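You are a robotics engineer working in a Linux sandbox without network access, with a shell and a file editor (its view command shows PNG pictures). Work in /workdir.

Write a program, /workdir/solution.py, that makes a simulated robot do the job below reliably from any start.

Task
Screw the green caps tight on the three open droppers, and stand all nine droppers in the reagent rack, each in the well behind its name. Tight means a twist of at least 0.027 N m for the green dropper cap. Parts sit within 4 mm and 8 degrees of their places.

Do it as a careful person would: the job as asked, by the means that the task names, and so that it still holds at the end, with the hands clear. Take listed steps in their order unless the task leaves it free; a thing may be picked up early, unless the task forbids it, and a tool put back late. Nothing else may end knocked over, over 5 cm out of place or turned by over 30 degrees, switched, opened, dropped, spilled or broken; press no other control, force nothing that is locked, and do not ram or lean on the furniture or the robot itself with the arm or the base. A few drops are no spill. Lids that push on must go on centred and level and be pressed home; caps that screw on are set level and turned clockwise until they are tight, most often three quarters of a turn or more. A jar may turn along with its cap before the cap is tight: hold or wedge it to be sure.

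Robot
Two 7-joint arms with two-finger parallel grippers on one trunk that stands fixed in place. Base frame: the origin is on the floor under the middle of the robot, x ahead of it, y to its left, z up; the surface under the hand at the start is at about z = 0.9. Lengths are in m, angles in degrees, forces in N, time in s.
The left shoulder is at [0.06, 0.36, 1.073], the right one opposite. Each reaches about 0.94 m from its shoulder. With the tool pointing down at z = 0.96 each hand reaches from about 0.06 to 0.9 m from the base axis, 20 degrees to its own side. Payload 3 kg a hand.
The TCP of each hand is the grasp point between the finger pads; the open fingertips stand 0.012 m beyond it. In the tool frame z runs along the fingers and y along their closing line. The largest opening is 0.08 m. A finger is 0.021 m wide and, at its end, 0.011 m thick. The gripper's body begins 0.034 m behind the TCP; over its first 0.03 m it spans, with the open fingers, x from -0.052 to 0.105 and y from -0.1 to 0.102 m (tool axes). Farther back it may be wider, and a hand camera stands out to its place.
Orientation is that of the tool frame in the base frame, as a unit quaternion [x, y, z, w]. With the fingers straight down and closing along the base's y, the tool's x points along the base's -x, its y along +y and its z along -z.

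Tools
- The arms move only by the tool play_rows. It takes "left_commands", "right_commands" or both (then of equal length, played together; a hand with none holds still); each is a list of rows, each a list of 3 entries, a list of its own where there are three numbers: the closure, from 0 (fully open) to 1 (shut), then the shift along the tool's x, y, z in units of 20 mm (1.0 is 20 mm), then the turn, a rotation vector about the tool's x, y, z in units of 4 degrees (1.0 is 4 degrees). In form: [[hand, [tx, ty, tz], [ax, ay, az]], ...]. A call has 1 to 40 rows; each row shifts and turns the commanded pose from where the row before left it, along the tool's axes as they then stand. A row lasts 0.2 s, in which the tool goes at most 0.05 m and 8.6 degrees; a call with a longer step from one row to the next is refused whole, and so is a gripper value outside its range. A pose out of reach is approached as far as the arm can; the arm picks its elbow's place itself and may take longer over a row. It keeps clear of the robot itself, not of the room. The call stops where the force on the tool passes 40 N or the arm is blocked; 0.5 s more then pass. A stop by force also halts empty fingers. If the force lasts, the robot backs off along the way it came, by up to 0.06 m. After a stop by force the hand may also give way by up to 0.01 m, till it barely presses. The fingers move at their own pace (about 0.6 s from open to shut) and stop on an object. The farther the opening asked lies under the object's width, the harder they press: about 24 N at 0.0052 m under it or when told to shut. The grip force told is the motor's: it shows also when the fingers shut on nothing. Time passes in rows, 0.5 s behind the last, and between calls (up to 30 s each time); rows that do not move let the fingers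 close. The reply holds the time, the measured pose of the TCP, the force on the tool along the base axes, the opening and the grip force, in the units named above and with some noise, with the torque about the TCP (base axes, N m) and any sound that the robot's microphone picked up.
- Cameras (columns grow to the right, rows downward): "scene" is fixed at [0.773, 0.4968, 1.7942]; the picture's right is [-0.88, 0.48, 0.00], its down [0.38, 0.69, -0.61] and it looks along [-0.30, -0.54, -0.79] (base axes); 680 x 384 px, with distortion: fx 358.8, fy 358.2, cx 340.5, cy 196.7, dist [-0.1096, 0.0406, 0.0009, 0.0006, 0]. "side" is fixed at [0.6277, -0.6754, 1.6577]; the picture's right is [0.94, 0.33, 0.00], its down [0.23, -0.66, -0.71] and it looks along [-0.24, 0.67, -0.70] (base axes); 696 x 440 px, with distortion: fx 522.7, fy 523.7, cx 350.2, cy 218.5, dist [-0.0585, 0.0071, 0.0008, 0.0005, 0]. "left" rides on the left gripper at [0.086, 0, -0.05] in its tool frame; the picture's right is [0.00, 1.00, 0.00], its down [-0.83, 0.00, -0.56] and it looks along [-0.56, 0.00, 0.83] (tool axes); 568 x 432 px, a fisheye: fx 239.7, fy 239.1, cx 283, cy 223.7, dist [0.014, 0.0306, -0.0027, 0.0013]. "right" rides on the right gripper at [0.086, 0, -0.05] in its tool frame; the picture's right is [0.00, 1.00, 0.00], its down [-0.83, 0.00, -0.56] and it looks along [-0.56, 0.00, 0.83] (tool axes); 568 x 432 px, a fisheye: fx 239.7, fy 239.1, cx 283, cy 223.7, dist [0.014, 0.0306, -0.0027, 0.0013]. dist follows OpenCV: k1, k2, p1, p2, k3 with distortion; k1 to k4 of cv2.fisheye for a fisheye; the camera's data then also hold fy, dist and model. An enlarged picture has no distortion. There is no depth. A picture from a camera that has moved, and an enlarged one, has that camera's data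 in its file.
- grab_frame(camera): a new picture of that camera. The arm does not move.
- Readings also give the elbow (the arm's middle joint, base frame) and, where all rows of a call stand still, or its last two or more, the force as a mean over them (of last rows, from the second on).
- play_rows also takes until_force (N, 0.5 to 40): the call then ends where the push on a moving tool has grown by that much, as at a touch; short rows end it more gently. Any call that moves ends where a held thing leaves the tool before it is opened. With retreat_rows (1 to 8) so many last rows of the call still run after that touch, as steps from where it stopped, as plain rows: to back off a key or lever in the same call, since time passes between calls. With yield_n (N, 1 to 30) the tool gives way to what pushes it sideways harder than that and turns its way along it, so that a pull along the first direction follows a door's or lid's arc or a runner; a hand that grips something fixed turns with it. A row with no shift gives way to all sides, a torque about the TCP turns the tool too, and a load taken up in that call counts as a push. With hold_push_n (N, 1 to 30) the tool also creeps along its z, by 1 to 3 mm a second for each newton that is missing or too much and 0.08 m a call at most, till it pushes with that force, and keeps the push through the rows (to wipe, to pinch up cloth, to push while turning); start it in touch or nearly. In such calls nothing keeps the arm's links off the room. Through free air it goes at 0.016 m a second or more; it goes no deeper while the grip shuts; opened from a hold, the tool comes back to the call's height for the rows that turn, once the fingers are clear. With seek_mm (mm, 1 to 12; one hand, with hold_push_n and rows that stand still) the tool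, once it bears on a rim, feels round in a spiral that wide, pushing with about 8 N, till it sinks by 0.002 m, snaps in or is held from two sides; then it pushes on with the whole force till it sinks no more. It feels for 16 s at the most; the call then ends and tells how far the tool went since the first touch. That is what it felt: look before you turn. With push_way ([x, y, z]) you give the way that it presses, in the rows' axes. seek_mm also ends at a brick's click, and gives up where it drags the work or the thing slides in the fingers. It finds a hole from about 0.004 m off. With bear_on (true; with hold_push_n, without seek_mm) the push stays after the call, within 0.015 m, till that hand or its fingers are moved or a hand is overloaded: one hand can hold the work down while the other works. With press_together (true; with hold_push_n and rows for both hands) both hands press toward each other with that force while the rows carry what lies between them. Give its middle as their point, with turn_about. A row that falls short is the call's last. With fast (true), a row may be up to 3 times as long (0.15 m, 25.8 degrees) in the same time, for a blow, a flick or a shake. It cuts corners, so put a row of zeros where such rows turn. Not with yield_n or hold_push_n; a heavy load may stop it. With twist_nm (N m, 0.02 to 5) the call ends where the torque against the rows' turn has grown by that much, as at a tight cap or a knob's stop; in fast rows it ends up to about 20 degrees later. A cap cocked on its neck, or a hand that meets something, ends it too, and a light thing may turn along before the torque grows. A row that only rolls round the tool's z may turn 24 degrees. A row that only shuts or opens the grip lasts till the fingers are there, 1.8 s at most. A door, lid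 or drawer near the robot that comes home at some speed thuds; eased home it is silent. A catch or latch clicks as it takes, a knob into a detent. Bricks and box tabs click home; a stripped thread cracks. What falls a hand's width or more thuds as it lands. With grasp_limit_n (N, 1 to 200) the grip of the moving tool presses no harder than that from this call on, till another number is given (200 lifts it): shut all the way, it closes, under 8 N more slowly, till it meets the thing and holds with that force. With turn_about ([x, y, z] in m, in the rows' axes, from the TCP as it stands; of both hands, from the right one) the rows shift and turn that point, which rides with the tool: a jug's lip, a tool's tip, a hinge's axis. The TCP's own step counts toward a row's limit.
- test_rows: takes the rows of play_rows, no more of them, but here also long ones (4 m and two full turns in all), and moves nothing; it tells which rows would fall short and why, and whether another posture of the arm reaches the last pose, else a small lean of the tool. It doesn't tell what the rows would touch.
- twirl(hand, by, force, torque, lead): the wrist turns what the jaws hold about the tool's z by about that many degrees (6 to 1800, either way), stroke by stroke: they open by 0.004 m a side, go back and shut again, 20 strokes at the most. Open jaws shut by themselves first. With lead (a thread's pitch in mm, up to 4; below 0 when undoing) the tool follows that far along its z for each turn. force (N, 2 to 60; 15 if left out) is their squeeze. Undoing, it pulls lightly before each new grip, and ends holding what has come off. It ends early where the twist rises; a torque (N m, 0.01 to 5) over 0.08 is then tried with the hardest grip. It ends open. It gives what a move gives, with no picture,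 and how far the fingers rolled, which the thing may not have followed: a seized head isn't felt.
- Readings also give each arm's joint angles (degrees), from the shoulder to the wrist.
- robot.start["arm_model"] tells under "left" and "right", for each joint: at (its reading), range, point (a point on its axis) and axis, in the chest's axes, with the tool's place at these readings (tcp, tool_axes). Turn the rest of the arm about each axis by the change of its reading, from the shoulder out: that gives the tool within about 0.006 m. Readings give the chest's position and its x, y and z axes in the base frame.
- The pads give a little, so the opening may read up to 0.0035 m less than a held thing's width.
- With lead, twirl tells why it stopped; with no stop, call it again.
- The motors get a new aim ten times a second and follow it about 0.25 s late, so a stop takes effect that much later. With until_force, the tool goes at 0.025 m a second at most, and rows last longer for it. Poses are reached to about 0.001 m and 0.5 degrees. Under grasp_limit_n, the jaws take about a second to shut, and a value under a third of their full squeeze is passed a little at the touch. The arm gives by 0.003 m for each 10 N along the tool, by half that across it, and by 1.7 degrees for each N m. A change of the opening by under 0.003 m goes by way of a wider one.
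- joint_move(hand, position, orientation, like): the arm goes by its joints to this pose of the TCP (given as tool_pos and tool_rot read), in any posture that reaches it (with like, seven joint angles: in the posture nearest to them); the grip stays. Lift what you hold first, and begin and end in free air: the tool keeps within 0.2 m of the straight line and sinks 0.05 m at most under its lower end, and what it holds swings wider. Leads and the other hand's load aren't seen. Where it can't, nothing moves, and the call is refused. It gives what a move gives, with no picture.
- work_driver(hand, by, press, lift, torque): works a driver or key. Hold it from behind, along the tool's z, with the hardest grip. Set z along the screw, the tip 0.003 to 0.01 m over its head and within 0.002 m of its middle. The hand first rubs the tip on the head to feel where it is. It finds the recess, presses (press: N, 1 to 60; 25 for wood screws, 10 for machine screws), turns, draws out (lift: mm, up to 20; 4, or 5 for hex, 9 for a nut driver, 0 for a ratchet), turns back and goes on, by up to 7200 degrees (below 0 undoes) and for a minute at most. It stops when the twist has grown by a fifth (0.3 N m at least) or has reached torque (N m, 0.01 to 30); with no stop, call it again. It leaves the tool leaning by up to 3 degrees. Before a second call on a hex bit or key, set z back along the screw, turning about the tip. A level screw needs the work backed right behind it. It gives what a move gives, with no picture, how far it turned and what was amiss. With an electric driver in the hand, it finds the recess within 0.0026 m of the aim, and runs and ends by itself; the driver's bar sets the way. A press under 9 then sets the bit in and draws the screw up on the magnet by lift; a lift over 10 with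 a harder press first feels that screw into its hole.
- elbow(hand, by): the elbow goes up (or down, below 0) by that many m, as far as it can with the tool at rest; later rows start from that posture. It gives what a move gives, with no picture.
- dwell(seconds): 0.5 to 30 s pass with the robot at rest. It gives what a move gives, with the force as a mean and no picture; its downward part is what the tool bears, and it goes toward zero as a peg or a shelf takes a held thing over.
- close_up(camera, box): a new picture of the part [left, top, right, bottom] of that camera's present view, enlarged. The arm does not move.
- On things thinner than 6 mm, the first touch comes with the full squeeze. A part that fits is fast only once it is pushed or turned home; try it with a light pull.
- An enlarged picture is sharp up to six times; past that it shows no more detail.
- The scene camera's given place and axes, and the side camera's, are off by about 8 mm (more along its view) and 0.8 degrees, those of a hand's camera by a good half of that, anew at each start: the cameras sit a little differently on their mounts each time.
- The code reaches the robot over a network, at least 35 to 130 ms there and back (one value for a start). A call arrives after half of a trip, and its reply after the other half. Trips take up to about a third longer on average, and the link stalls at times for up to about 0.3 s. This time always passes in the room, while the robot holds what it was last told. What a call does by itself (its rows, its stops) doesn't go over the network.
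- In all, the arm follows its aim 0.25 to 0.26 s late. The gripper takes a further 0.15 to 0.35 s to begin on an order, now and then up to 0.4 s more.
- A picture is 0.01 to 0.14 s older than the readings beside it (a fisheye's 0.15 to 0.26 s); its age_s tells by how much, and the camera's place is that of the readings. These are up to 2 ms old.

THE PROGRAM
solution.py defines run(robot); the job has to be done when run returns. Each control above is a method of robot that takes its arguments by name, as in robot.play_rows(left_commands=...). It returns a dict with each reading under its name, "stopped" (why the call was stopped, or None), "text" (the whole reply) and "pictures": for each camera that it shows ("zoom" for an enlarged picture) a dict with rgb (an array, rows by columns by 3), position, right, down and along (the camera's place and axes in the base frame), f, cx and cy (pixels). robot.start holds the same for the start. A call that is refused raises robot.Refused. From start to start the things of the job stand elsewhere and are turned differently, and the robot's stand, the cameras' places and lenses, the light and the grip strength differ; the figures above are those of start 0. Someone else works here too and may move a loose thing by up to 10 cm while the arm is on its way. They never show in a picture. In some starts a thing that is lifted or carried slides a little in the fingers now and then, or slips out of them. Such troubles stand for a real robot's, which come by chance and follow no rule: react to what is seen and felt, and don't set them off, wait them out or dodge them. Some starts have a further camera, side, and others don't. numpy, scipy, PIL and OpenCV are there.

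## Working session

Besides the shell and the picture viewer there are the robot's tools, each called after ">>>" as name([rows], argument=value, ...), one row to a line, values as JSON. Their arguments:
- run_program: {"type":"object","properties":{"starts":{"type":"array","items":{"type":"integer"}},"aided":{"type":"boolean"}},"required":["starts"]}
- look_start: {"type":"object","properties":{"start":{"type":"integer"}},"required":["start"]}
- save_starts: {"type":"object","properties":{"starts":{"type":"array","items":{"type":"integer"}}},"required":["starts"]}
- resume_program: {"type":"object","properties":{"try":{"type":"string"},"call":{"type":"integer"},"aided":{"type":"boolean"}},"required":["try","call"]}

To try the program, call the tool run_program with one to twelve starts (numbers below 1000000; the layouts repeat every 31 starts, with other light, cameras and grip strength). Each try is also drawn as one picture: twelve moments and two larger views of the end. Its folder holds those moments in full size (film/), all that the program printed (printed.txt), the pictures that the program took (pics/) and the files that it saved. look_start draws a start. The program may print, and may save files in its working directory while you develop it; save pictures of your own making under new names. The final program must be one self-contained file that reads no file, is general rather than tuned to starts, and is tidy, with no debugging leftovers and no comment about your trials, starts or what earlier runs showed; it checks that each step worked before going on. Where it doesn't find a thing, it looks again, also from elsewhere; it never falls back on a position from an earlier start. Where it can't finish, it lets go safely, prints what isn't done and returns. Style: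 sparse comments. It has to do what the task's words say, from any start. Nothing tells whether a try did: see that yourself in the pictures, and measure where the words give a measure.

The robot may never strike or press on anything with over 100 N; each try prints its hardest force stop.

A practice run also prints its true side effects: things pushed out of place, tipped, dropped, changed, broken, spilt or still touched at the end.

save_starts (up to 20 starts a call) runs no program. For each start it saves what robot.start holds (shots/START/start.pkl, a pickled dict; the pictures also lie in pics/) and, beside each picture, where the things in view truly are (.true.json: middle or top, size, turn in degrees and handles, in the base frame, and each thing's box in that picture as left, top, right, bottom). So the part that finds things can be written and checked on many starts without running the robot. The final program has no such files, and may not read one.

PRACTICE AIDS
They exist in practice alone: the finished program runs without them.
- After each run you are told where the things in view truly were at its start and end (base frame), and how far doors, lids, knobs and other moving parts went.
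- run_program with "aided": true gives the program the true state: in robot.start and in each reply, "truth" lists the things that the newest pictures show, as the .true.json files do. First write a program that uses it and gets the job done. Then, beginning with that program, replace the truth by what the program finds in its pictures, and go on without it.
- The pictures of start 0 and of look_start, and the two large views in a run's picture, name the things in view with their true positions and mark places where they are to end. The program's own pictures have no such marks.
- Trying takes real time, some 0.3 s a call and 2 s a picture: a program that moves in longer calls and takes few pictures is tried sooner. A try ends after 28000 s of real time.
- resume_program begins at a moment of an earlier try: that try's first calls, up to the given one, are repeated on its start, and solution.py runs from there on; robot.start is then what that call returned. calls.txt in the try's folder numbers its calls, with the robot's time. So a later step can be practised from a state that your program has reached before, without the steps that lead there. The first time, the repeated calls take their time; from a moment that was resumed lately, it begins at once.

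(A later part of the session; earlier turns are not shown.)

>>> run_program(starts=[2,4,6,7,8,10,11,13,14,16,17], aided=true)

```text
start 2: the program ran to its end; ended at 67 s after 38 calls; force stops 0; side effects: none; picture: runs/014_start2/film.png
truly, at the start (base frame, m): thiosulfate dropper middle [0.758, 0.178, 0.94], turned -70.0 degrees; alkalinity dye dropper middle [0.652, 0.18, 0.941], turned -70.0 degrees; acid titrant dropper middle [0.637, 0.098, 0.941], turned -88.0 degrees; dpd buffer dropper middle [0.653, -0.207, 0.94], turned 157.0 degrees; dpd dye dropper middle [0.602, -0.27, 0.94], turned -47.0 degrees; phenol red dropper middle [0.571, -0.12, 0.94], turned -47.0 degrees; calcium buffer dropper middle [0.772, 0.0, 0.94], turned -64.0 degrees; calcium dye dropper middle [0.701, -0.062, 0.94], turned -86.0 degrees; edta titrant dropper middle [0.712, -0.207, 0.94], turned -120.0 degrees; green dropper cap middle [0.641, 0.354, 0.913], turned 173.0 degrees; green dropper cap middle [0.816, 0.127, 0.913], turned -71.0 degrees; green dropper cap middle [0.761, 0.057, 0.913], turned -101.0 degrees; paper towel middle [0.595, 0.18, 0.9]; yellow dropper cap middle [0.602, -0.27, 0.971], turned -47.0 degrees; red dropper cap middle [0.571, -0.12, 0.971], turned -47.0 degrees; yellow dropper cap middle [0.653, -0.207, 0.971], turned 157.0 degrees
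truly, at the end (base frame, m): thiosulfate dropper middle [0.758, 0.178, 0.94], turned -70.0 degrees; alkalinity dye dropper middle [0.652, 0.18, 0.941], turned -70.0 degrees; acid titrant dropper middle [0.637, 0.098, 0.941], turned -88.0 degrees; dpd buffer dropper middle [0.653, -0.207, 0.94], turned 157.0 degrees; dpd dye dropper middle [0.602, -0.27, 0.94], turned -47.0 degrees; phenol red dropper middle [0.571, -0.12, 0.94], turned -47.0 degrees; calcium buffer dropper middle [0.772, 0.0, 0.94], turned -64.0 degrees; calcium dye dropper middle [0.701, -0.062, 0.94], turned -86.0 degrees; edta titrant dropper middle [0.712, -0.207, 0.94], turned -120.0 degrees; green dropper cap middle [0.641, 0.354, 0.913], turned 173.0 degrees; green dropper cap middle [0.816, 0.127, 0.913], turned -71.0 degrees; green dropper cap middle [0.761, 0.057, 0.913], turned -101.0 degrees; reagent rack middle [0.368, -0.26, 0.915], turned -90.0 degrees; photometer vial middle [0.54, -0.27, 0.936], turned -90.0 degrees; photometer vial middle [0.53, -0.34, 0.936], turned -90.0 degrees; yellow dropper cap middle [0.602, -0.27, 0.971], turned -47.0 degrees
truly, parts that move: zero button slides from 0 (shut) to 3 (open) mm: -0 at the start, -0 to -0 on the way, -0 at the end; photometer lid turns from 0 (shut) to 88 (open) degrees: 0 at the start, 0 to 0 on the way, 0 at the end; power button slides from 0 (shut) to 3 (open) mm: -0 at the start, -0 to -0 on the way, -0 at the end
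DBG calib 851 0.202 [-3.19 -2.25  0.35 -0.32 -0.28 -0.06]
DBG calib 1020 0.164 [-1.21  3.54  2.72  0.41  0.01 -0.65]
DBG rack [0 1 2 3 4 5 6 7 8] [0.76 0.82 0.85 0.89 0.92 0.8  0.8  0.8  0.85] [0.38 0.7  0.66 0.73 0.66 0.6  0.68 0.7  0.66]
12 cappy e0.8 s0.58 r0 r17; cappy e0.5 s0.56 r0 r13; cappb e0.5 s0.61 r0 r16; cappb e0.7 s0.61 r20 r21; cappb e0.2 s0.55 r0 r41; cappr e0.6 s0.59 r0 r16; capg e0.9 s0.67 l0 r6; capg e0.7 s0.64 NONE; capg e0.1 s0.60 l0 r3; openg e0.2 s0.68 l0 r32; openg e0.9 s0.63 l0 r13; openg e0.8 s0.48 r0 r27 454 60.5

start 4: the program ran to its end; ended at 66 s after 38 calls; force stops 0; side effects: none; picture: runs/014_start4/film.png
truly, at the start (base frame, m): thiosulfate dropper middle [0.64, 0.26, 0.941], turned -102.0 degrees; alkalinity dye dropper middle [0.652, 0.18, 0.941], turned -70.0 degrees; acid titrant dropper middle [0.737, 0.023, 0.94], turned -114.0 degrees; dpd buffer dropper middle [0.523, -0.149, 0.94], turned -47.0 degrees; dpd dye dropper middle [0.591, -0.155, 0.94], turned -92.0 degrees; phenol red dropper middle [0.603, -0.042, 0.94], turned -173.0 degrees; calcium buffer dropper middle [0.664, -0.049, 0.94], turned -95.0 degrees; calcium dye dropper middle [0.762, -0.072, 0.94], turned -75.0 degrees; edta titrant dropper middle [0.69, -0.251, 0.94], turned 96.0 degrees; green dropper cap middle [0.789, 0.178, 0.913], turned -73.0 degrees; green dropper cap middle [0.727, 0.128, 0.913], turned -100.0 degrees; green dropper cap middle [0.82, 0.027, 0.913], turned -64.0 degrees; blue dropper cap middle [0.69, -0.251, 0.971], turned 96.0 degrees; yellow dropper cap middle [0.591, -0.155, 0.971], turned -92.0 degrees; yellow dropper cap middle [0.523, -0.149, 0.971], turned -47.0 degrees; photometer vial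 middle [0.54, -0.27, 0.936], turned -90.0 degrees
truly, at the end (base frame, m): thiosulfate dropper middle [0.64, 0.26, 0.941], turned -102.0 degrees; alkalinity dye dropper middle [0.652, 0.18, 0.941], turned -70.0 degrees; acid titrant dropper middle [0.737, 0.023, 0.94], turned -114.0 degrees; dpd buffer dropper middle [0.523, -0.149, 0.94], turned -47.0 degrees; dpd dye dropper middle [0.591, -0.155, 0.94], turned -92.0 degrees; phenol red dropper middle [0.603, -0.042, 0.94], turned -173.0 degrees; calcium buffer dropper middle [0.664, -0.049, 0.94], turned -95.0 degrees; calcium dye dropper middle [0.762, -0.072, 0.94], turned -75.0 degrees; edta titrant dropper middle [0.69, -0.251, 0.94], turned 96.0 degrees; green dropper cap middle [0.789, 0.178, 0.913], turned -73.0 degrees; green dropper cap middle [0.727, 0.128, 0.913], turned -100.0 degrees; green dropper cap middle [0.82, 0.027, 0.913], turned -64.0 degrees; reagent rack middle [0.368, -0.26, 0.915], turned -90.0 degrees; yellow dropper cap middle [0.523, -0.149, 0.971], turned -47.0 degrees; photometer vial middle [0.54, -0.27, 0.936], turned -90.0 degrees; photometer vial middle [0.53, -0.34, 0.936], turned -90.0 degrees
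truly, parts that move: zero button slides from 0 (shut) to 3 (open) mm: -0 at the start, -0 to -0 on the way, -0 at the end; power button slides from 0 (shut) to 3 (open) mm: -0 at the start, -0 to -0 on the way, -0 at the end; photometer lid turns from 0 (shut) to 88 (open) degrees: 0 at the start, 0 to 0 on the way, 0 at the end
DBG calib 821 0.277 [-6.   -3.59 -2.26  0.2  -0.04  0.01]
DBG calib 1008 0.174 [-4.09 -0.82 11.61  0.07  0.24 -0.51]
DBG rack [0 1 2 3 4 5 6 7 8] [0.75 0.82 0.89 0.87 0.92 0.8  0.79 0.79 0.86] [0.39 0.71 0.68 0.71 0.66 0.59 0.68 0.69 0.68]
12 cappy e0.2 s0.56 r0 r13; cappy e0.4 s0.54 r0 r16; cappb e0.6 s0.62 r0 r13; cappb e0.3 s0.57 r0 r32; cappb e0.7 s0.56 r10 r26; cappr e0.3 s0.54 r0 r10; capg e0.4 s0.68 l0 r12; capg e0.5 s0.65 l0 r12; capg e1.0 s0.60 NONE; openg e0.5 s0.69 l0 r41; openg e0.9 s0.57 l0 r21; openg e0.3 s0.48 l0 r40 438 59.9

start 6: the program ran to its end; ended at 66 s after 38 calls; force stops 0; side effects: none; picture: runs/014_start6/film.png
truly, at the start (base frame, m): thiosulfate dropper middle [0.64, 0.26, 0.941], turned -102.0 degrees; alkalinity dye dropper middle [0.636, 0.198, 0.941], turned 35.0 degrees; acid titrant dropper middle [0.653, 0.117, 0.941], turned 10.0 degrees; dpd buffer dropper middle [0.622, -0.049, 0.94], turned 131.0 degrees; dpd dye dropper middle [0.683, -0.17, 0.94], turned -73.0 degrees; phenol red dropper middle [0.641, 0.008, 0.94], turned -91.0 degrees; calcium buffer dropper middle [0.624, -0.14, 0.94], turned -120.0 degrees; calcium dye dropper middle [0.737, -0.223, 0.94], turned -116.0 degrees; edta titrant dropper middle [0.711, -0.067, 0.94], turned -59.0 degrees; green dropper cap middle [0.82, 0.143, 0.913], turned -62.0 degrees; green dropper cap middle [0.759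, 0.215, 0.913], turned -59.0 degrees; green dropper cap middle [0.816, 0.035, 0.913], turned -103.0 degrees; blue dropper cap middle [0.624, -0.14, 0.971], turned -120.0 degrees; spa sample bottle cap middle [0.75, 0.46, 1.023], turned -84.0 degrees; pH comparator middle [0.572, 0.444, 0.947], turned -82.0 degrees; photometer vial middle [0.54, -0.27, 0.936], turned -90.0 degrees
truly, at the end (base frame, m): thiosulfate dropper middle [0.64, 0.26, 0.941], turned -102.0 degrees; alkalinity dye dropper middle [0.636, 0.198, 0.941], turned 35.0 degrees; acid titrant dropper middle [0.653, 0.117, 0.941], turned 10.0 degrees; dpd buffer dropper middle [0.622, -0.049, 0.94], turned 131.0 degrees; dpd dye dropper middle [0.683, -0.17, 0.94], turned -73.0 degrees; phenol red dropper middle [0.641, 0.008, 0.94], turned -91.0 degrees; calcium buffer dropper middle [0.624, -0.14, 0.94], turned -120.0 degrees; calcium dye dropper middle [0.737, -0.223, 0.94], turned -116.0 degrees; edta titrant dropper middle [0.711, -0.067, 0.94], turned -59.0 degrees; green dropper cap middle [0.82, 0.143, 0.913], turned -62.0 degrees; green dropper cap middle [0.759, 0.215, 0.913], turned -59.0 degrees; green dropper cap middle [0.816, 0.035, 0.913], turned -103.0 degrees; reagent rack middle [0.368, -0.26, 0.915], turned -90.0 degrees; photometer vial middle [0.54, -0.27, 0.936], turned -90.0 degrees; photometer vial middle [0.53, -0.34, 0.936], turned -90.0 degrees; blue dropper cap middle [0.624, -0.14, 0.971], turned -120.0 degrees
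truly, parts that move: zero button slides from 0 (shut) to 3 (open) mm: -0 at the start, -0 to -0 on the way, -0 at the end; power button slides from 0 (shut) to 3 (open) mm: -0 at the start, -0 to -0 on the way, -0 at the end; photometer lid turns from 0 (shut) to 88 (open) degrees: 0 at the start, 0 to 0 on the way, 0 at the end
DBG calib 756 0.235 [-4.09 -2.78  5.01 -0.04  0.04 -0.24]
DBG calib 1025 0.179 [ 2.38 -0.66  1.18 -0.17  0.06 -0.64]
DBG rack [0 1 2 3 4 5 6 7 8] [0.76 0.8  0.88 0.88 0.91 0.8  0.8  0.8  0.86] [0.39 0.68 0.68 0.72 0.65 0.6  0.68 0.7  0.66]
12 cappy e0.8 s0.57 r0 r28; cappy e0.8 s0.56 r0 r14; cappb e0.4 s0.58 r0 r16; cappb e0.6 s0.58 r0 r28; cappb e1.2 s0.56 r0 r29; cappr e0.6 s0.58 r0 r14; capg e0.9 s0.63 l20 r11; capg e0.5 s0.62 NONE; capg e1.3 s0.62 l0 r11; openg e1.3 s0.63 l0 r24; openg e0.6 s0.45 l0 r41; openg e1.9 s0.44 l0 r20 452 60.3

start 7: the program ran to its end; ended at 67 s after 38 calls; force stops 0; side effects: none; picture: runs/014_start7/film.png
truly, at the start (base frame, m): thiosulfate dropper middle [0.64, 0.26, 0.941], turned -102.0 degrees; alkalinity dye dropper middle [0.647, 0.176, 0.941], turned -90.0 degrees; acid titrant dropper middle [0.649, 0.086, 0.941], turned 34.0 degrees; dpd buffer dropper middle [0.628, -0.015, 0.94], turned -92.0 degrees; dpd dye dropper middle [0.591, -0.227, 0.94], turned 98.0 degrees; phenol red dropper middle [0.586, -0.13, 0.94], turned -39.0 degrees; calcium buffer dropper middle [0.683, -0.017, 0.94], turned -92.0 degrees; calcium dye dropper middle [0.655, -0.119, 0.94], turned -63.0 degrees; edta titrant dropper middle [0.678, -0.232, 0.94], turned 40.0 degrees; green dropper cap middle [0.813, 0.189, 0.913], turned -94.0 degrees; green dropper cap middle [0.737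, 0.037, 0.913], turned -84.0 degrees; green dropper cap middle [0.763, 0.108, 0.913], turned -77.0 degrees; blue dropper cap middle [0.678, -0.232, 0.971], turned 40.0 degrees; yellow dropper cap middle [0.591, -0.227, 0.971], turned 98.0 degrees; photometer lid middle [0.751, -0.36, 0.991], turned to 0.0 degrees (shut 0.0, open 88.0); zero button middle [0.68, -0.402, 0.966], slid to -0.0 (shut 0.0, open 0.003)
truly, at the end (base frame, m): thiosulfate dropper middle [0.64, 0.26, 0.941], turned -102.0 degrees; alkalinity dye dropper middle [0.647, 0.176, 0.941], turned -90.0 degrees; acid titrant dropper middle [0.649, 0.086, 0.941], turned 34.0 degrees; dpd buffer dropper middle [0.628, -0.015, 0.94], turned -92.0 degrees; dpd dye dropper middle [0.591, -0.227, 0.94], turned 98.0 degrees; phenol red dropper middle [0.586, -0.13, 0.94], turned -39.0 degrees; calcium buffer dropper middle [0.683, -0.017, 0.94], turned -92.0 degrees; calcium dye dropper middle [0.655, -0.119, 0.94], turned -63.0 degrees; edta titrant dropper middle [0.678, -0.232, 0.94], turned 40.0 degrees; green dropper cap middle [0.813, 0.189, 0.913], turned -94.0 degrees; green dropper cap middle [0.737, 0.037, 0.913], turned -84.0 degrees; green dropper cap middle [0.763, 0.108, 0.913], turned -77.0 degrees; reagent rack middle [0.368, -0.26, 0.915], turned -90.0 degrees; photometer vial middle [0.54, -0.27, 0.936], turned -90.0 degrees; photometer vial middle [0.53, -0.34, 0.936], turned -90.0 degrees; yellow dropper cap middle [0.591, -0.227, 0.971], turned 98.0 degrees
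truly, parts that move: photometer lid turns from 0 (shut) to 88 (open) degrees: 0 at the start, 0 to 0 on the way, 0 at the end; zero button slides from 0 (shut) to 3 (open) mm: -0 at the start, -0 to -0 on the way, -0 at the end; power button slides from 0 (shut) to 3 (open) mm: -0 at the start, -0 to -0 on the way, -0 at the end
DBG calib 943 0.154 [ 0.36  5.6   7.73 -0.02 -0.1  -0.03]
DBG calib 1048 0.216 [-3.54  6.26  5.9   0.46  0.28 -0.22]
DBG rack [0 1 2 3 4 5 6 7 8] [0.75 0.82 0.89 0.9  0.91 0.81 0.8  0.79 0.88] [0.39 0.7  0.68 0.72 0.66 0.59 0.68 0.69 0.67]
12 cappy e0.4 s0.55 r0 r14; cappy e1.1 s0.49 r0 r28; cappb e0.3 s0.56 r0 r14; cappb e0.6 s0.55 r0 r13; cappb e1.3 s0.55 r0 r28; cappr e0.3 s0.57 r0 r13; capg e0.5 s0.72 l-40 r9; capg e0.3 s0.69 l0 r3; capg e0.4 s0.64 l0 r8; openg e0.9 s0.74 l0 r42; openg e2.0 s0.54 l0 r39; openg e1.0 s0.53 r0 r22 459 61.0

start 8: the program ran to its end; ended at 66 s after 38 calls; force stops 0; side effects: none; picture: runs/014_start8/film.png
truly, at the start (base frame, m): thiosulfate dropper middle [0.64, 0.16, 0.941], turned -102.0 degrees; alkalinity dye dropper middle [0.654, 0.074, 0.941], turned 40.0 degrees; acid titrant dropper middle [0.648, 0.018, 0.941], turned 79.0 degrees; dpd buffer dropper middle [0.609, -0.127, 0.94], turned -114.0 degrees; dpd dye dropper middle [0.56, -0.283, 0.94], turned -106.0 degrees; phenol red dropper middle [0.569, -0.218, 0.94], turned -151.0 degrees; calcium buffer dropper middle [0.674, -0.116, 0.94], turned -122.0 degrees; calcium dye dropper middle [0.655, -0.235, 0.94], turned -104.0 degrees; edta titrant dropper middle [0.688, -0.332, 0.94], turned -126.0 degrees; green dropper cap middle [0.742, 0.198, 0.913], turned 147.0 degrees; green dropper cap middle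 [0.752, -0.062, 0.913], turned -101.0 degrees; green dropper cap middle [0.785, -0.11, 0.913], turned -123.0 degrees; yellow dropper cap middle [0.56, -0.283, 0.971], turned -106.0 degrees; red dropper cap middle [0.569, -0.218, 0.971], turned -151.0 degrees; blue dropper cap middle [0.655, -0.235, 0.971], turned -104.0 degrees; blue dropper cap middle [0.688, -0.332, 0.971], turned -126.0 degrees
truly, at the end (base frame, m): thiosulfate dropper middle [0.64, 0.16, 0.941], turned -102.0 degrees; alkalinity dye dropper middle [0.654, 0.074, 0.941], turned 40.0 degrees; acid titrant dropper middle [0.648, 0.018, 0.941], turned 79.0 degrees; dpd buffer dropper middle [0.609, -0.127, 0.94], turned -114.0 degrees; dpd dye dropper middle [0.56, -0.283, 0.94], turned -106.0 degrees; phenol red dropper middle [0.569, -0.218, 0.94], turned -151.0 degrees; calcium buffer dropper middle [0.674, -0.116, 0.94], turned -122.0 degrees; calcium dye dropper middle [0.655, -0.235, 0.94], turned -104.0 degrees; edta titrant dropper middle [0.688, -0.332, 0.94], turned -126.0 degrees; green dropper cap middle [0.742, 0.198, 0.913], turned 147.0 degrees; green dropper cap middle [0.752, -0.062, 0.913], turned -101.0 degrees; green dropper cap middle [0.785, -0.11, 0.913], turned -123.0 degrees; reagent rack middle [0.368, -0.36, 0.915], turned -90.0 degrees; photometer vial middle [0.54, -0.37, 0.936], turned -90.0 degrees; yellow dropper cap middle [0.56, -0.283, 0.971], turned -106.0 degrees; photometer vial middle [0.53, -0.44, 0.936], turned -90.0 degrees
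truly, parts that move: photometer lid turns from 0 (shut) to 88 (open) degrees: 0 at the start, 0 to 0 on the way, 0 at the end; zero button slides from 0 (shut) to 3 (open) mm: -0 at the start, -0 to -0 on the way, -0 at the end
DBG calib 883 0.188 [ 1.61  3.24  5.47 -0.26  0.24  0.29]
DBG calib 1049 0.287 [2.19 6.99 6.3  0.07 0.22 0.06]
DBG rack [0 1 2 3 4 5 6 7 8] [0.8  0.82 0.88 0.87 0.91 0.78 0.79 0.8  0.87] [0.4  0.69 0.67 0.71 0.65 0.6  0.66 0.71 0.67]
12 cappy e0.9 s0.55 r0 r13; cappy e0.5 s0.51 r0 r12; cappb e0.3 s0.60 r0 r16; cappb e0.3 s0.58 r0 r28; cappb e0.8 s0.55 r0 r36; cappr e0.2 s0.55 r0 r13; capg e0.3 s0.67 r10 r4; capg e0.8 s0.65 l0 r16; capg e0.8 s0.63 r0 r11; openg e1.6 s0.65 r0 r16; openg e0.5 s0.48 l0 r43; openg e0.3 s0.47 r0 r15 452 59.7

start 10: the program ran to its end; ended at 71 s after 38 calls; force stops 0; side effects: none; picture: runs/014_start10/film.png
truly, at the start (base frame, m): thiosulfate dropper middle [0.64, 0.36, 0.941], turned -102.0 degrees; alkalinity dye dropper middle [0.667, 0.28, 0.941], turned 74.0 degrees; acid titrant dropper middle [0.641, 0.109, 0.94], turned -65.0 degrees; dpd buffer dropper middle [0.557, -0.114, 0.94], turned -71.0 degrees; dpd dye dropper middle [0.628, -0.003, 0.94], turned -120.0 degrees; phenol red dropper middle [0.701, 0.053, 0.94], turned -87.0 degrees; calcium buffer dropper middle [0.759, 0.111, 0.94], turned -152.0 degrees; calcium dye dropper middle [0.626, -0.102, 0.94], turned -66.0 degrees; edta titrant dropper middle [0.739, -0.097, 0.94], turned -30.0 degrees; green dropper cap middle [0.801, 0.28, 0.913], turned 77.0 degrees; green dropper cap middle [0.796, 0.237, 0.913], turned -106.0 degrees; green dropper cap middle [0.81, 0.109, 0.913], turned -79.0 degrees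; yellow dropper cap middle [0.557, -0.114, 0.971], turned -71.0 degrees; blue dropper cap middle [0.626, -0.102, 0.971], turned -66.0 degrees; photometer vial middle [0.54, -0.17, 0.936], turned -90.0 degrees; photometer vial middle [0.53, -0.24, 0.936], turned -90.0 degrees
truly, at the end (base frame, m): thiosulfate dropper middle [0.64, 0.36, 0.941], turned -102.0 degrees; alkalinity dye dropper middle [0.667, 0.28, 0.941], turned 74.0 degrees; acid titrant dropper middle [0.641, 0.109, 0.94], turned -65.0 degrees; dpd buffer dropper middle [0.557, -0.114, 0.94], turned -71.0 degrees; dpd dye dropper middle [0.628, -0.003, 0.94], turned -120.0 degrees; phenol red dropper middle [0.701, 0.053, 0.94], turned -87.0 degrees; calcium buffer dropper middle [0.759, 0.111, 0.94], turned -152.0 degrees; calcium dye dropper middle [0.626, -0.102, 0.94], turned -66.0 degrees; edta titrant dropper middle [0.739, -0.097, 0.94], turned -30.0 degrees; green dropper cap middle [0.801, 0.28, 0.913], turned 77.0 degrees; green dropper cap middle [0.796, 0.237, 0.913], turned -106.0 degrees; green dropper cap middle [0.81, 0.109, 0.913], turned -79.0 degrees; reagent rack middle [0.368, -0.16, 0.915], turned -90.0 degrees; yellow dropper cap middle [0.557, -0.114, 0.971], turned -71.0 degrees; photometer vial middle [0.54, -0.17, 0.936], turned -90.0 degrees; photometer vial middle [0.53, -0.24, 0.936], turned -90.0 degrees
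truly, parts that move: read button slides from 0 (shut) to 3 (open) mm: -0 at the start, -0 to -0 on the way, -0 at the end; power button slides from 0 (shut) to 3 (open) mm: -0 at the start, -0 to -0 on the way, -0 at the end; zero button slides from 0 (shut) to 3 (open) mm: -0 at the start, -0 to -0 on the way, -0 at the end; photometer lid turns from 0 (shut) to 88 (open) degrees: 0 at the start, 0 to 0 on the way, 0 at the end
DBG calib 881 0.225 [ 3.37  0.15 -0.54  0.18 -0.6   0.18]
DBG calib 949 0.141 [ 1.95  2.79 -4.97 -0.12 -0.22 -0.09]
DBG rack [0 1 2 3 4 5 6 7 8] [0.75 0.81 0.89 0.87 0.89 0.79 0.79 0.77 0.87] [0.38 0.7  0.68 0.71 0.64 0.6  0.68 0.68 0.67]
12 cappy e0.5 s0.55 r0 r11; cappy e0.7 s0.54 r0 r28; cappb e0.5 s0.61 r0 r28; cappb e0.2 s0.59 r0 r25; cappb e0.7 s0.58 l0 r21; cappr e0.4 s0.57 l0 r26; capg e0.7 s0.72 NONE; capg e0.2 s0.70 NONE; capg e0.2 s0.61 NONE; openg e0.3 s0.73 l0 r41; openg e0.3 s0.53 l0 r37; openg e0.7 s0.50 r0 r21 444 63.7

start 11: the program ran to its end; ended at 66 s after 38 calls; force stops 0; side effects: none; picture: runs/014_start11/film.png
truly, at the start (base frame, m): thiosulfate dropper middle [0.64, 0.26, 0.941], turned -102.0 degrees; alkalinity dye dropper middle [0.652, 0.18, 0.941], turned -70.0 degrees; acid titrant dropper middle [0.657, 0.116, 0.941], turned 28.0 degrees; dpd buffer dropper middle [0.615, -0.107, 0.94], turned -63.0 degrees; dpd dye dropper middle [0.598, -0.255, 0.94], turned -104.0 degrees; phenol red dropper middle [0.653, -0.014, 0.94], turned -94.0 degrees; calcium buffer dropper middle [0.763, -0.018, 0.94], turned -66.0 degrees; calcium dye dropper middle [0.763, -0.069, 0.94], turned -101.0 degrees; edta titrant dropper middle [0.753, -0.158, 0.94], turned -109.0 degrees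; green dropper cap middle [0.72, 0.291, 0.913], turned 13.0 degrees; green dropper cap middle [0.76, 0.168, 0.913], turned -108.0 degrees; green dropper cap middle [0.792, 0.038, 0.913], turned -68.0 degrees; yellow dropper cap middle [0.598, -0.255, 0.971], turned -104.0 degrees; photometer vial middle [0.54, -0.27, 0.936], turned -90.0 degrees; yellow dropper cap middle [0.615, -0.107, 0.971], turned -63.0 degrees; photometer vial middle [0.53, -0.34, 0.936], turned -90.0 degrees
truly, at the end (base frame, m): thiosulfate dropper middle [0.64, 0.26, 0.941], turned -102.0 degrees; alkalinity dye dropper middle [0.652, 0.18, 0.941], turned -70.0 degrees; acid titrant dropper middle [0.657, 0.116, 0.941], turned 28.0 degrees; dpd buffer dropper middle [0.615, -0.107, 0.94], turned -63.0 degrees; dpd dye dropper middle [0.598, -0.255, 0.94], turned -104.0 degrees; phenol red dropper middle [0.653, -0.014, 0.94], turned -94.0 degrees; calcium buffer dropper middle [0.763, -0.018, 0.94], turned -66.0 degrees; calcium dye dropper middle [0.763, -0.069, 0.94], turned -101.0 degrees; edta titrant dropper middle [0.753, -0.158, 0.94], turned -109.0 degrees; green dropper cap middle [0.72, 0.291, 0.913], turned 13.0 degrees; green dropper cap middle [0.76, 0.168, 0.913], turned -108.0 degrees; green dropper cap middle [0.792, 0.038, 0.913], turned -68.0 degrees; reagent rack middle [0.368, -0.26, 0.915], turned -90.0 degrees; photometer vial middle [0.54, -0.27, 0.936], turned -90.0 degrees; photometer vial middle [0.53, -0.34, 0.936], turned -90.0 degrees; yellow dropper cap middle [0.598, -0.255, 0.971], turned -104.0 degrees
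truly, parts that move: zero button slides from 0 (shut) to 3 (open) mm: -0 at the start, -0 to -0 on the way, -0 at the end; photometer lid turns from 0 (shut) to 88 (open) degrees: 0 at the start, 0 to 0 on the way, 0 at the end; power button slides from 0 (shut) to 3 (open) mm: -0 at the start, -0 to -0 on the way, -0 at the end
DBG calib 754 0.243 [-2.58  1.34 -2.44  0.39  0.13 -0.22]
DBG calib 1112 0.16 [-2.4   2.8   0.36  0.15 -0.16 -0.3 ]
DBG rack [0 1 2 3 4 5 6 7 8] [0.73 0.82 0.86 0.89 0.91 0.82 0.78 0.79 0.85] [0.41 0.68 0.66 0.72 0.65 0.6  0.66 0.7  0.66]
12 cappy e0.3 s0.58 r0 r31; cappy e0.5 s0.55 r0 r32; cappb e0.7 s0.61 r0 r28; cappb e0.7 s0.58 l20 r15; cappb e0.1 s0.52 r10 r13; cappr e0.2 s0.55 r0 r32; capg e0.6 s0.67 l10 r12; capg e1.2 s0.64 l20 r3; capg e0.6 s0.47 NONE; openg e0.8 s0.64 l0 r27; openg e1.9 s0.46 l0 r40; openg e0.3 s0.46 l0 r29 448 59.9

start 13: the program ran to its end; ended at 69 s after 40 calls; force stops 0; side effects: none; picture: runs/014_start13/film.png
truly, at the start (base frame, m): thiosulfate dropper middle [0.786, 0.178, 0.94], turned -86.0 degrees; alkalinity dye dropper middle [0.701, 0.229, 0.941], turned -82.0 degrees; acid titrant dropper middle [0.691, 0.132, 0.941], turned 132.0 degrees; dpd buffer dropper middle [0.677, 0.034, 0.94], turned -49.0 degrees; dpd dye dropper middle [0.686, -0.133, 0.94], turned -51.0 degrees; phenol red dropper middle [0.618, -0.073, 0.94], turned -76.0 degrees; calcium buffer dropper middle [0.766, 0.008, 0.94], turned -83.0 degrees; calcium dye dropper middle [0.772, -0.041, 0.94], turned 53.0 degrees; edta titrant dropper middle [0.802, -0.182, 0.94], turned 171.0 degrees; green dropper cap middle [0.854, 0.268, 0.913], turned -66.0 degrees; green dropper cap middle [0.839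, 0.174, 0.913], turned 108.0 degrees; green dropper cap middle [0.831, 0.101, 0.913], turned -80.0 degrees; red dropper cap middle [0.618, -0.073, 0.971], turned -76.0 degrees; yellow dropper cap middle [0.686, -0.133, 0.971], turned -51.0 degrees; photometer vial middle [0.59, -0.22, 0.936], turned -90.0 degrees; paper towel middle [0.645, 0.23, 0.9]
truly, at the end (base frame, m): thiosulfate dropper middle [0.786, 0.178, 0.94], turned -86.0 degrees; alkalinity dye dropper middle [0.701, 0.229, 0.941], turned -82.0 degrees; acid titrant dropper middle [0.691, 0.132, 0.941], turned 132.0 degrees; dpd buffer dropper middle [0.677, 0.034, 0.94], turned -49.0 degrees; dpd dye dropper middle [0.686, -0.133, 0.94], turned -51.0 degrees; phenol red dropper middle [0.618, -0.073, 0.94], turned -76.0 degrees; calcium buffer dropper middle [0.766, 0.008, 0.94], turned -83.0 degrees; calcium dye dropper middle [0.772, -0.041, 0.94], turned 53.0 degrees; edta titrant dropper middle [0.802, -0.182, 0.94], turned 171.0 degrees; green dropper cap middle [0.854, 0.268, 0.913], turned -66.0 degrees; green dropper cap middle [0.839, 0.174, 0.913], turned 108.0 degrees; green dropper cap middle [0.831, 0.101, 0.913], turned -80.0 degrees; reagent rack middle [0.418, -0.21, 0.915], turned -90.0 degrees; photometer vial middle [0.59, -0.22, 0.936], turned -90.0 degrees; photometer vial middle [0.58, -0.29, 0.936], turned -90.0 degrees; red dropper cap middle [0.618, -0.073, 0.971], turned -76.0 degrees
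truly, parts that move: power button slides from 0 (shut) to 3 (open) mm: -0 at the start, -0 to -0 on the way, -0 at the end; zero button slides from 0 (shut) to 3 (open) mm: -0 at the start, -0 to -0 on the way, -0 at the end; read button slides from 0 (shut) to 3 (open) mm: -0 at the start, -0 to -0 on the way, -0 at the end; photometer lid turns from 0 (shut) to 88 (open) degrees: 0 at the start, 0 to 0 on the way, 0 at the end
DBG calib 860 0.198 [-0.19 -0.23  1.01 -0.15 -0.12 -0.14]
DBG calib 1035 0.216 [-1.81 -1.21  3.37  0.37  0.23  0.24]
DBG rack [0 1 2 3 4 5 6 7 8] [0.76 0.8  0.88 0.87 0.91 0.8  0.79 0.79 0.87] [0.39 0.68 0.68 0.72 0.65 0.6  0.68 0.69 0.68]
12 cappy e1.0 s0.56 r0 r37; cappy e0.6 s0.54 r0 r31; cappb e0.4 s0.63 r10 r12; cappb e0.7 s0.59 r20 r13; cappb e0.3 s0.51 r10 r11; cappr e0.5 s0.56 r0 r16; capg e0.4 s0.67 l20 r4; capg e0.4 s0.67 NONE; capg e0.4 s0.67 NONE; openg e1.0 s0.72 l0 r37; openg e0.8 s0.59 l0 r24; openg e1.0 s0.45 l0 r25 457 63.2

start 14: the program ran to its end; ended at 67 s after 38 calls; force stops 0; side effects: none; picture: runs/014_start14/film.png
truly, at the start (base frame, m): thiosulfate dropper middle [0.568, 0.447, 0.94], turned -93.0 degrees; alkalinity dye dropper middle [0.702, 0.28, 0.941], turned -70.0 degrees; acid titrant dropper middle [0.69, 0.2, 0.941], turned -85.0 degrees; dpd buffer dropper middle [0.754, -0.003, 0.94], turned -110.0 degrees; dpd dye dropper middle [0.655, -0.071, 0.94], turned -92.0 degrees; phenol red dropper middle [0.699, 0.081, 0.94], turned -78.0 degrees; calcium buffer dropper middle [0.766, 0.057, 0.94], turned -82.0 degrees; calcium dye dropper middle [0.704, 0.018, 0.94], turned -78.0 degrees; edta titrant dropper middle [0.674, -0.147, 0.94], turned -83.0 degrees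; green dropper cap middle [0.861, 0.33, 0.913], turned -169.0 degrees; green dropper cap middle [0.801, 0.256, 0.913], turned -69.0 degrees; green dropper cap middle [0.76, 0.101, 0.913], turned 87.0 degrees; yellow dropper cap middle [0.655, -0.071, 0.971], turned -92.0 degrees; blue dropper cap middle [0.674, -0.147, 0.971], turned -83.0 degrees; blue dropper cap middle [0.704, 0.018, 0.971], turned -78.0 degrees; yellow dropper cap middle [0.754, -0.003, 0.971], turned -110.0 degrees
truly, at the end (base frame, m): thiosulfate dropper middle [0.568, 0.447, 0.94], turned -93.0 degrees; alkalinity dye dropper middle [0.702, 0.28, 0.941], turned -70.0 degrees; acid titrant dropper middle [0.69, 0.2, 0.941], turned -85.0 degrees; dpd buffer dropper middle [0.754, -0.003, 0.94], turned -110.0 degrees; dpd dye dropper middle [0.655, -0.071, 0.94], turned -92.0 degrees; phenol red dropper middle [0.699, 0.081, 0.94], turned -78.0 degrees; calcium buffer dropper middle [0.766, 0.057, 0.94], turned -82.0 degrees; calcium dye dropper middle [0.704, 0.018, 0.94], turned -78.0 degrees; edta titrant dropper middle [0.674, -0.147, 0.94], turned -83.0 degrees; green dropper cap middle [0.861, 0.33, 0.913], turned -169.0 degrees; green dropper cap middle [0.801, 0.256, 0.913], turned -69.0 degrees; green dropper cap middle [0.76, 0.101, 0.913], turned 87.0 degrees; reagent rack middle [0.418, -0.16, 0.915], turned -90.0 degrees; photometer vial middle [0.59, -0.17, 0.936], turned -90.0 degrees; photometer vial middle [0.58, -0.24, 0.936], turned -90.0 degrees; blue dropper cap middle [0.674, -0.147, 0.971], turned -83.0 degrees
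truly, parts that move: read button slides from 0 (shut) to 3 (open) mm: -0 at the start, -0 to -0 on the way, -0 at the end; power button slides from 0 (shut) to 3 (open) mm: -0 at the start, -0 to -0 on the way, -0 at the end; photometer lid turns from 0 (shut) to 88 (open) degrees: 0 at the start, 0 to 0 on the way, 0 at the end
DBG calib 802 0.189 [-2.65 -0.82  1.73  0.22  0.2  -0.53]
DBG calib 942 0.176 [ 2.53  2.14 -2.63 -0.3  -0.31 -0.02]
DBG rack [0 1 2 3 4 5 6 7 8] [0.75 0.84 0.88 0.9  0.89 0.8  0.79 0.79 0.88] [0.46 0.7  0.67 0.72 0.64 0.59 0.67 0.71 0.68]
12 cappy e0.6 s0.56 r0 r23; cappy e0.5 s0.56 l10 r16; cappb e0.4 s0.60 r0 r16; cappb e0.6 s0.60 l10 r12; cappb e0.2 s0.55 r0 r5; cappr e0.5 s0.55 l0 r13; capg e1.2 s0.67 l0 r5; capg e0.8 s0.67 NONE; capg e0.5 s0.50 NONE; openg e0.8 s0.73 l0 r25; openg e0.4 s0.54 l0 r19; openg e0.9 s0.48 l0 r28 455 61.0

start 16: the program ran to its end; ended at 69 s after 39 calls; force stops 0; side effects: none; picture: runs/014_start16/film.png
truly, at the start (base frame, m): thiosulfate dropper middle [0.69, 0.26, 0.941], turned -102.0 degrees; alkalinity dye dropper middle [0.776, 0.185, 0.94], turned -76.0 degrees; acid titrant dropper middle [0.69, 0.1, 0.941], turned -85.0 degrees; dpd buffer dropper middle [0.627, -0.148, 0.94], turned -85.0 degrees; dpd dye dropper middle [0.729, -0.13, 0.94], turned -86.0 degrees; phenol red dropper middle [0.706, -0.002, 0.94], turned 47.0 degrees; calcium buffer dropper middle [0.763, 0.014, 0.94], turned -67.0 degrees; calcium dye dropper middle [0.84, -0.227, 0.94], turned -116.0 degrees; edta titrant dropper middle [0.702, -0.083, 0.94], turned -119.0 degrees; green dropper cap middle [0.87, 0.201, 0.913], turned -143.0 degrees; green dropper cap middle [0.881, 0.13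, 0.913], turned -61.0 degrees; green dropper cap middle [0.819, 0.137, 0.913], turned -50.0 degrees; yellow dropper cap middle [0.627, -0.148, 0.971], turned -85.0 degrees; paper towel middle [0.645, 0.18, 0.9]; photometer vial middle [0.59, -0.27, 0.936], turned -90.0 degrees; photometer vial middle [0.58, -0.34, 0.936], turned -90.0 degrees
truly, at the end (base frame, m): thiosulfate dropper middle [0.69, 0.26, 0.941], turned -102.0 degrees; alkalinity dye dropper middle [0.776, 0.185, 0.94], turned -76.0 degrees; acid titrant dropper middle [0.69, 0.1, 0.941], turned -85.0 degrees; dpd buffer dropper middle [0.627, -0.148, 0.94], turned -85.0 degrees; dpd dye dropper middle [0.729, -0.13, 0.94], turned -86.0 degrees; phenol red dropper middle [0.706, -0.002, 0.94], turned 47.0 degrees; calcium buffer dropper middle [0.763, 0.014, 0.94], turned -67.0 degrees; calcium dye dropper middle [0.84, -0.227, 0.94], turned -116.0 degrees; edta titrant dropper middle [0.702, -0.083, 0.94], turned -119.0 degrees; green dropper cap middle [0.87, 0.201, 0.913], turned -143.0 degrees; green dropper cap middle [0.881, 0.13, 0.913], turned -61.0 degrees; green dropper cap middle [0.819, 0.137, 0.913], turned -50.0 degrees; reagent rack middle [0.418, -0.26, 0.915], turned -90.0 degrees; photometer vial middle [0.59, -0.27, 0.936], turned -90.0 degrees; photometer vial middle [0.58, -0.34, 0.936], turned -90.0 degrees; yellow dropper cap middle [0.627, -0.148, 0.971], turned -85.0 degrees
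truly, parts that move: zero button slides from 0 (shut) to 3 (open) mm: -0 at the start, -0 to -0 on the way, -0 at the end; power button slides from 0 (shut) to 3 (open) mm: -0 at the start, -0 to -0 on the way, -0 at the end; photometer lid turns from 0 (shut) to 88 (open) degrees: 0 at the start, 0 to 0 on the way, 0 at the end
DBG calib 921 0.191 [ 5.12  3.46  3.86 -0.07  0.28  0.26]
DBG calib 1082 0.14 [ 0.5  -2.85  2.38 -0.    0.25 -0.01]
DBG rack [0 1 2 3 4 5 6 7 8] [0.75 0.82 0.88 0.88 0.9  0.79 0.81 0.79 0.87] [0.38 0.68 0.68 0.72 0.65 0.6  0.68 0.71 0.67]
12 cappy e0.7 s0.57 r0 r17; cappy e0.4 s0.55 r0 r14; cappb e0.5 s0.62 l10 r14; cappb e0.3 s0.60 r10 r14; cappb e0.5 s0.59 r0 r14; cappr e0.7 s0.57 r0 r26; capg e0.4 s0.72 NONE; capg e0.4 s0.70 NONE; capg e0.8 s0.56 l10 r4; openg e0.9 s0.61 l0 r24; openg e0.7 s0.55 l0 r61; openg e1.0 s0.50 l0 r25 454 62.3

start 17: the program ran to its end; ended at 68 s after 38 calls; force stops 0; side effects: none; picture: runs/014_start17/film.png
truly, at the start (base frame, m): thiosulfate dropper middle [0.64, 0.21, 0.941], turned -102.0 degrees; alkalinity dye dropper middle [0.652, 0.13, 0.941], turned -70.0 degrees; acid titrant dropper middle [0.623, 0.033, 0.941], turned -23.0 degrees; dpd buffer dropper middle [0.527, -0.239, 0.94], turned -101.0 degrees; dpd dye dropper middle [0.59, -0.162, 0.94], turned -113.0 degrees; phenol red dropper middle [0.664, -0.053, 0.94], turned -99.0 degrees; calcium buffer dropper middle [0.684, -0.153, 0.94], turned -90.0 degrees; calcium dye dropper middle [0.621, -0.214, 0.94], turned -71.0 degrees; edta titrant dropper middle [0.74, -0.115, 0.94], turned -73.0 degrees; green dropper cap middle [0.785, 0.211, 0.913], turned -96.0 degrees; green dropper cap middle [0.732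, 0.14, 0.913], turned -70.0 degrees; green dropper cap middle [0.817, 0.083, 0.913], turned 140.0 degrees; blue dropper cap middle [0.621, -0.214, 0.971], turned -71.0 degrees; yellow dropper cap middle [0.527, -0.239, 0.971], turned -101.0 degrees; photometer lid middle [0.751, -0.41, 0.991], turned to 0.0 degrees (shut 0.0, open 88.0); zero button middle [0.68, -0.452, 0.966], slid to -0.0 (shut 0.0, open 0.003)
truly, at the end (base frame, m): thiosulfate dropper middle [0.64, 0.21, 0.941], turned -102.0 degrees; alkalinity dye dropper middle [0.652, 0.13, 0.941], turned -70.0 degrees; acid titrant dropper middle [0.623, 0.033, 0.941], turned -23.0 degrees; dpd buffer dropper middle [0.527, -0.239, 0.94], turned -101.0 degrees; dpd dye dropper middle [0.59, -0.162, 0.94], turned -113.0 degrees; phenol red dropper middle [0.664, -0.053, 0.94], turned -99.0 degrees; calcium buffer dropper middle [0.684, -0.153, 0.94], turned -90.0 degrees; calcium dye dropper middle [0.621, -0.214, 0.94], turned -71.0 degrees; edta titrant dropper middle [0.74, -0.115, 0.94], turned -73.0 degrees; green dropper cap middle [0.785, 0.211, 0.913], turned -96.0 degrees; green dropper cap middle [0.732, 0.14, 0.913], turned -70.0 degrees; green dropper cap middle [0.817, 0.083, 0.913], turned 140.0 degrees; yellow dropper cap middle [0.527, -0.239, 0.971], turned -101.0 degrees; reagent rack middle [0.368, -0.31, 0.915], turned -90.0 degrees; photometer vial middle [0.54, -0.32, 0.936], turned -90.0 degrees; photometer vial middle [0.53, -0.39, 0.936], turned -90.0 degrees
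truly, parts that move: photometer lid turns from 0 (shut) to 88 (open) degrees: 0 at the start, 0 to 0 on the way, 0 at the end; zero button slides from 0 (shut) to 3 (open) mm: -0 at the start, -0 to -0 on the way, -0 at the end; power button slides from 0 (shut) to 3 (open) mm: -0 at the start, -0 to -0 on the way, -0 at the end
DBG calib 933 0.17 [-0.16 -1.87  6.38  0.2   0.13 -0.04]
DBG calib 997 0.154 [-5.98 -1.45  0.92 -0.07  0.02  0.  ]
DBG rack [0 1 2 3 4 5 6 7 8] [0.75 0.82 0.88 0.89 0.93 0.81 0.81 0.8  0.87] [0.41 0.68 0.67 0.72 0.67 0.6  0.68 0.71 0.68]
12 cappy e0.2 s0.53 r0 r13; cappy e0.5 s0.51 r0 r16; cappb e0.6 s0.59 r0 r36; cappb e0.3 s0.59 r0 r28; cappb e0.1 s0.56 r0 r13; cappr e0.1 s0.58 r0 r28; capg e0.8 s0.73 l-20 r8; capg e0.2 s0.69 l20 r4; capg e0.7 s0.67 l-20 r7; openg e0.5 s0.66 l0 r34; openg e0.6 s0.50 l0 r38; openg e1.1 s0.49 r0 r22 460 61.5
```

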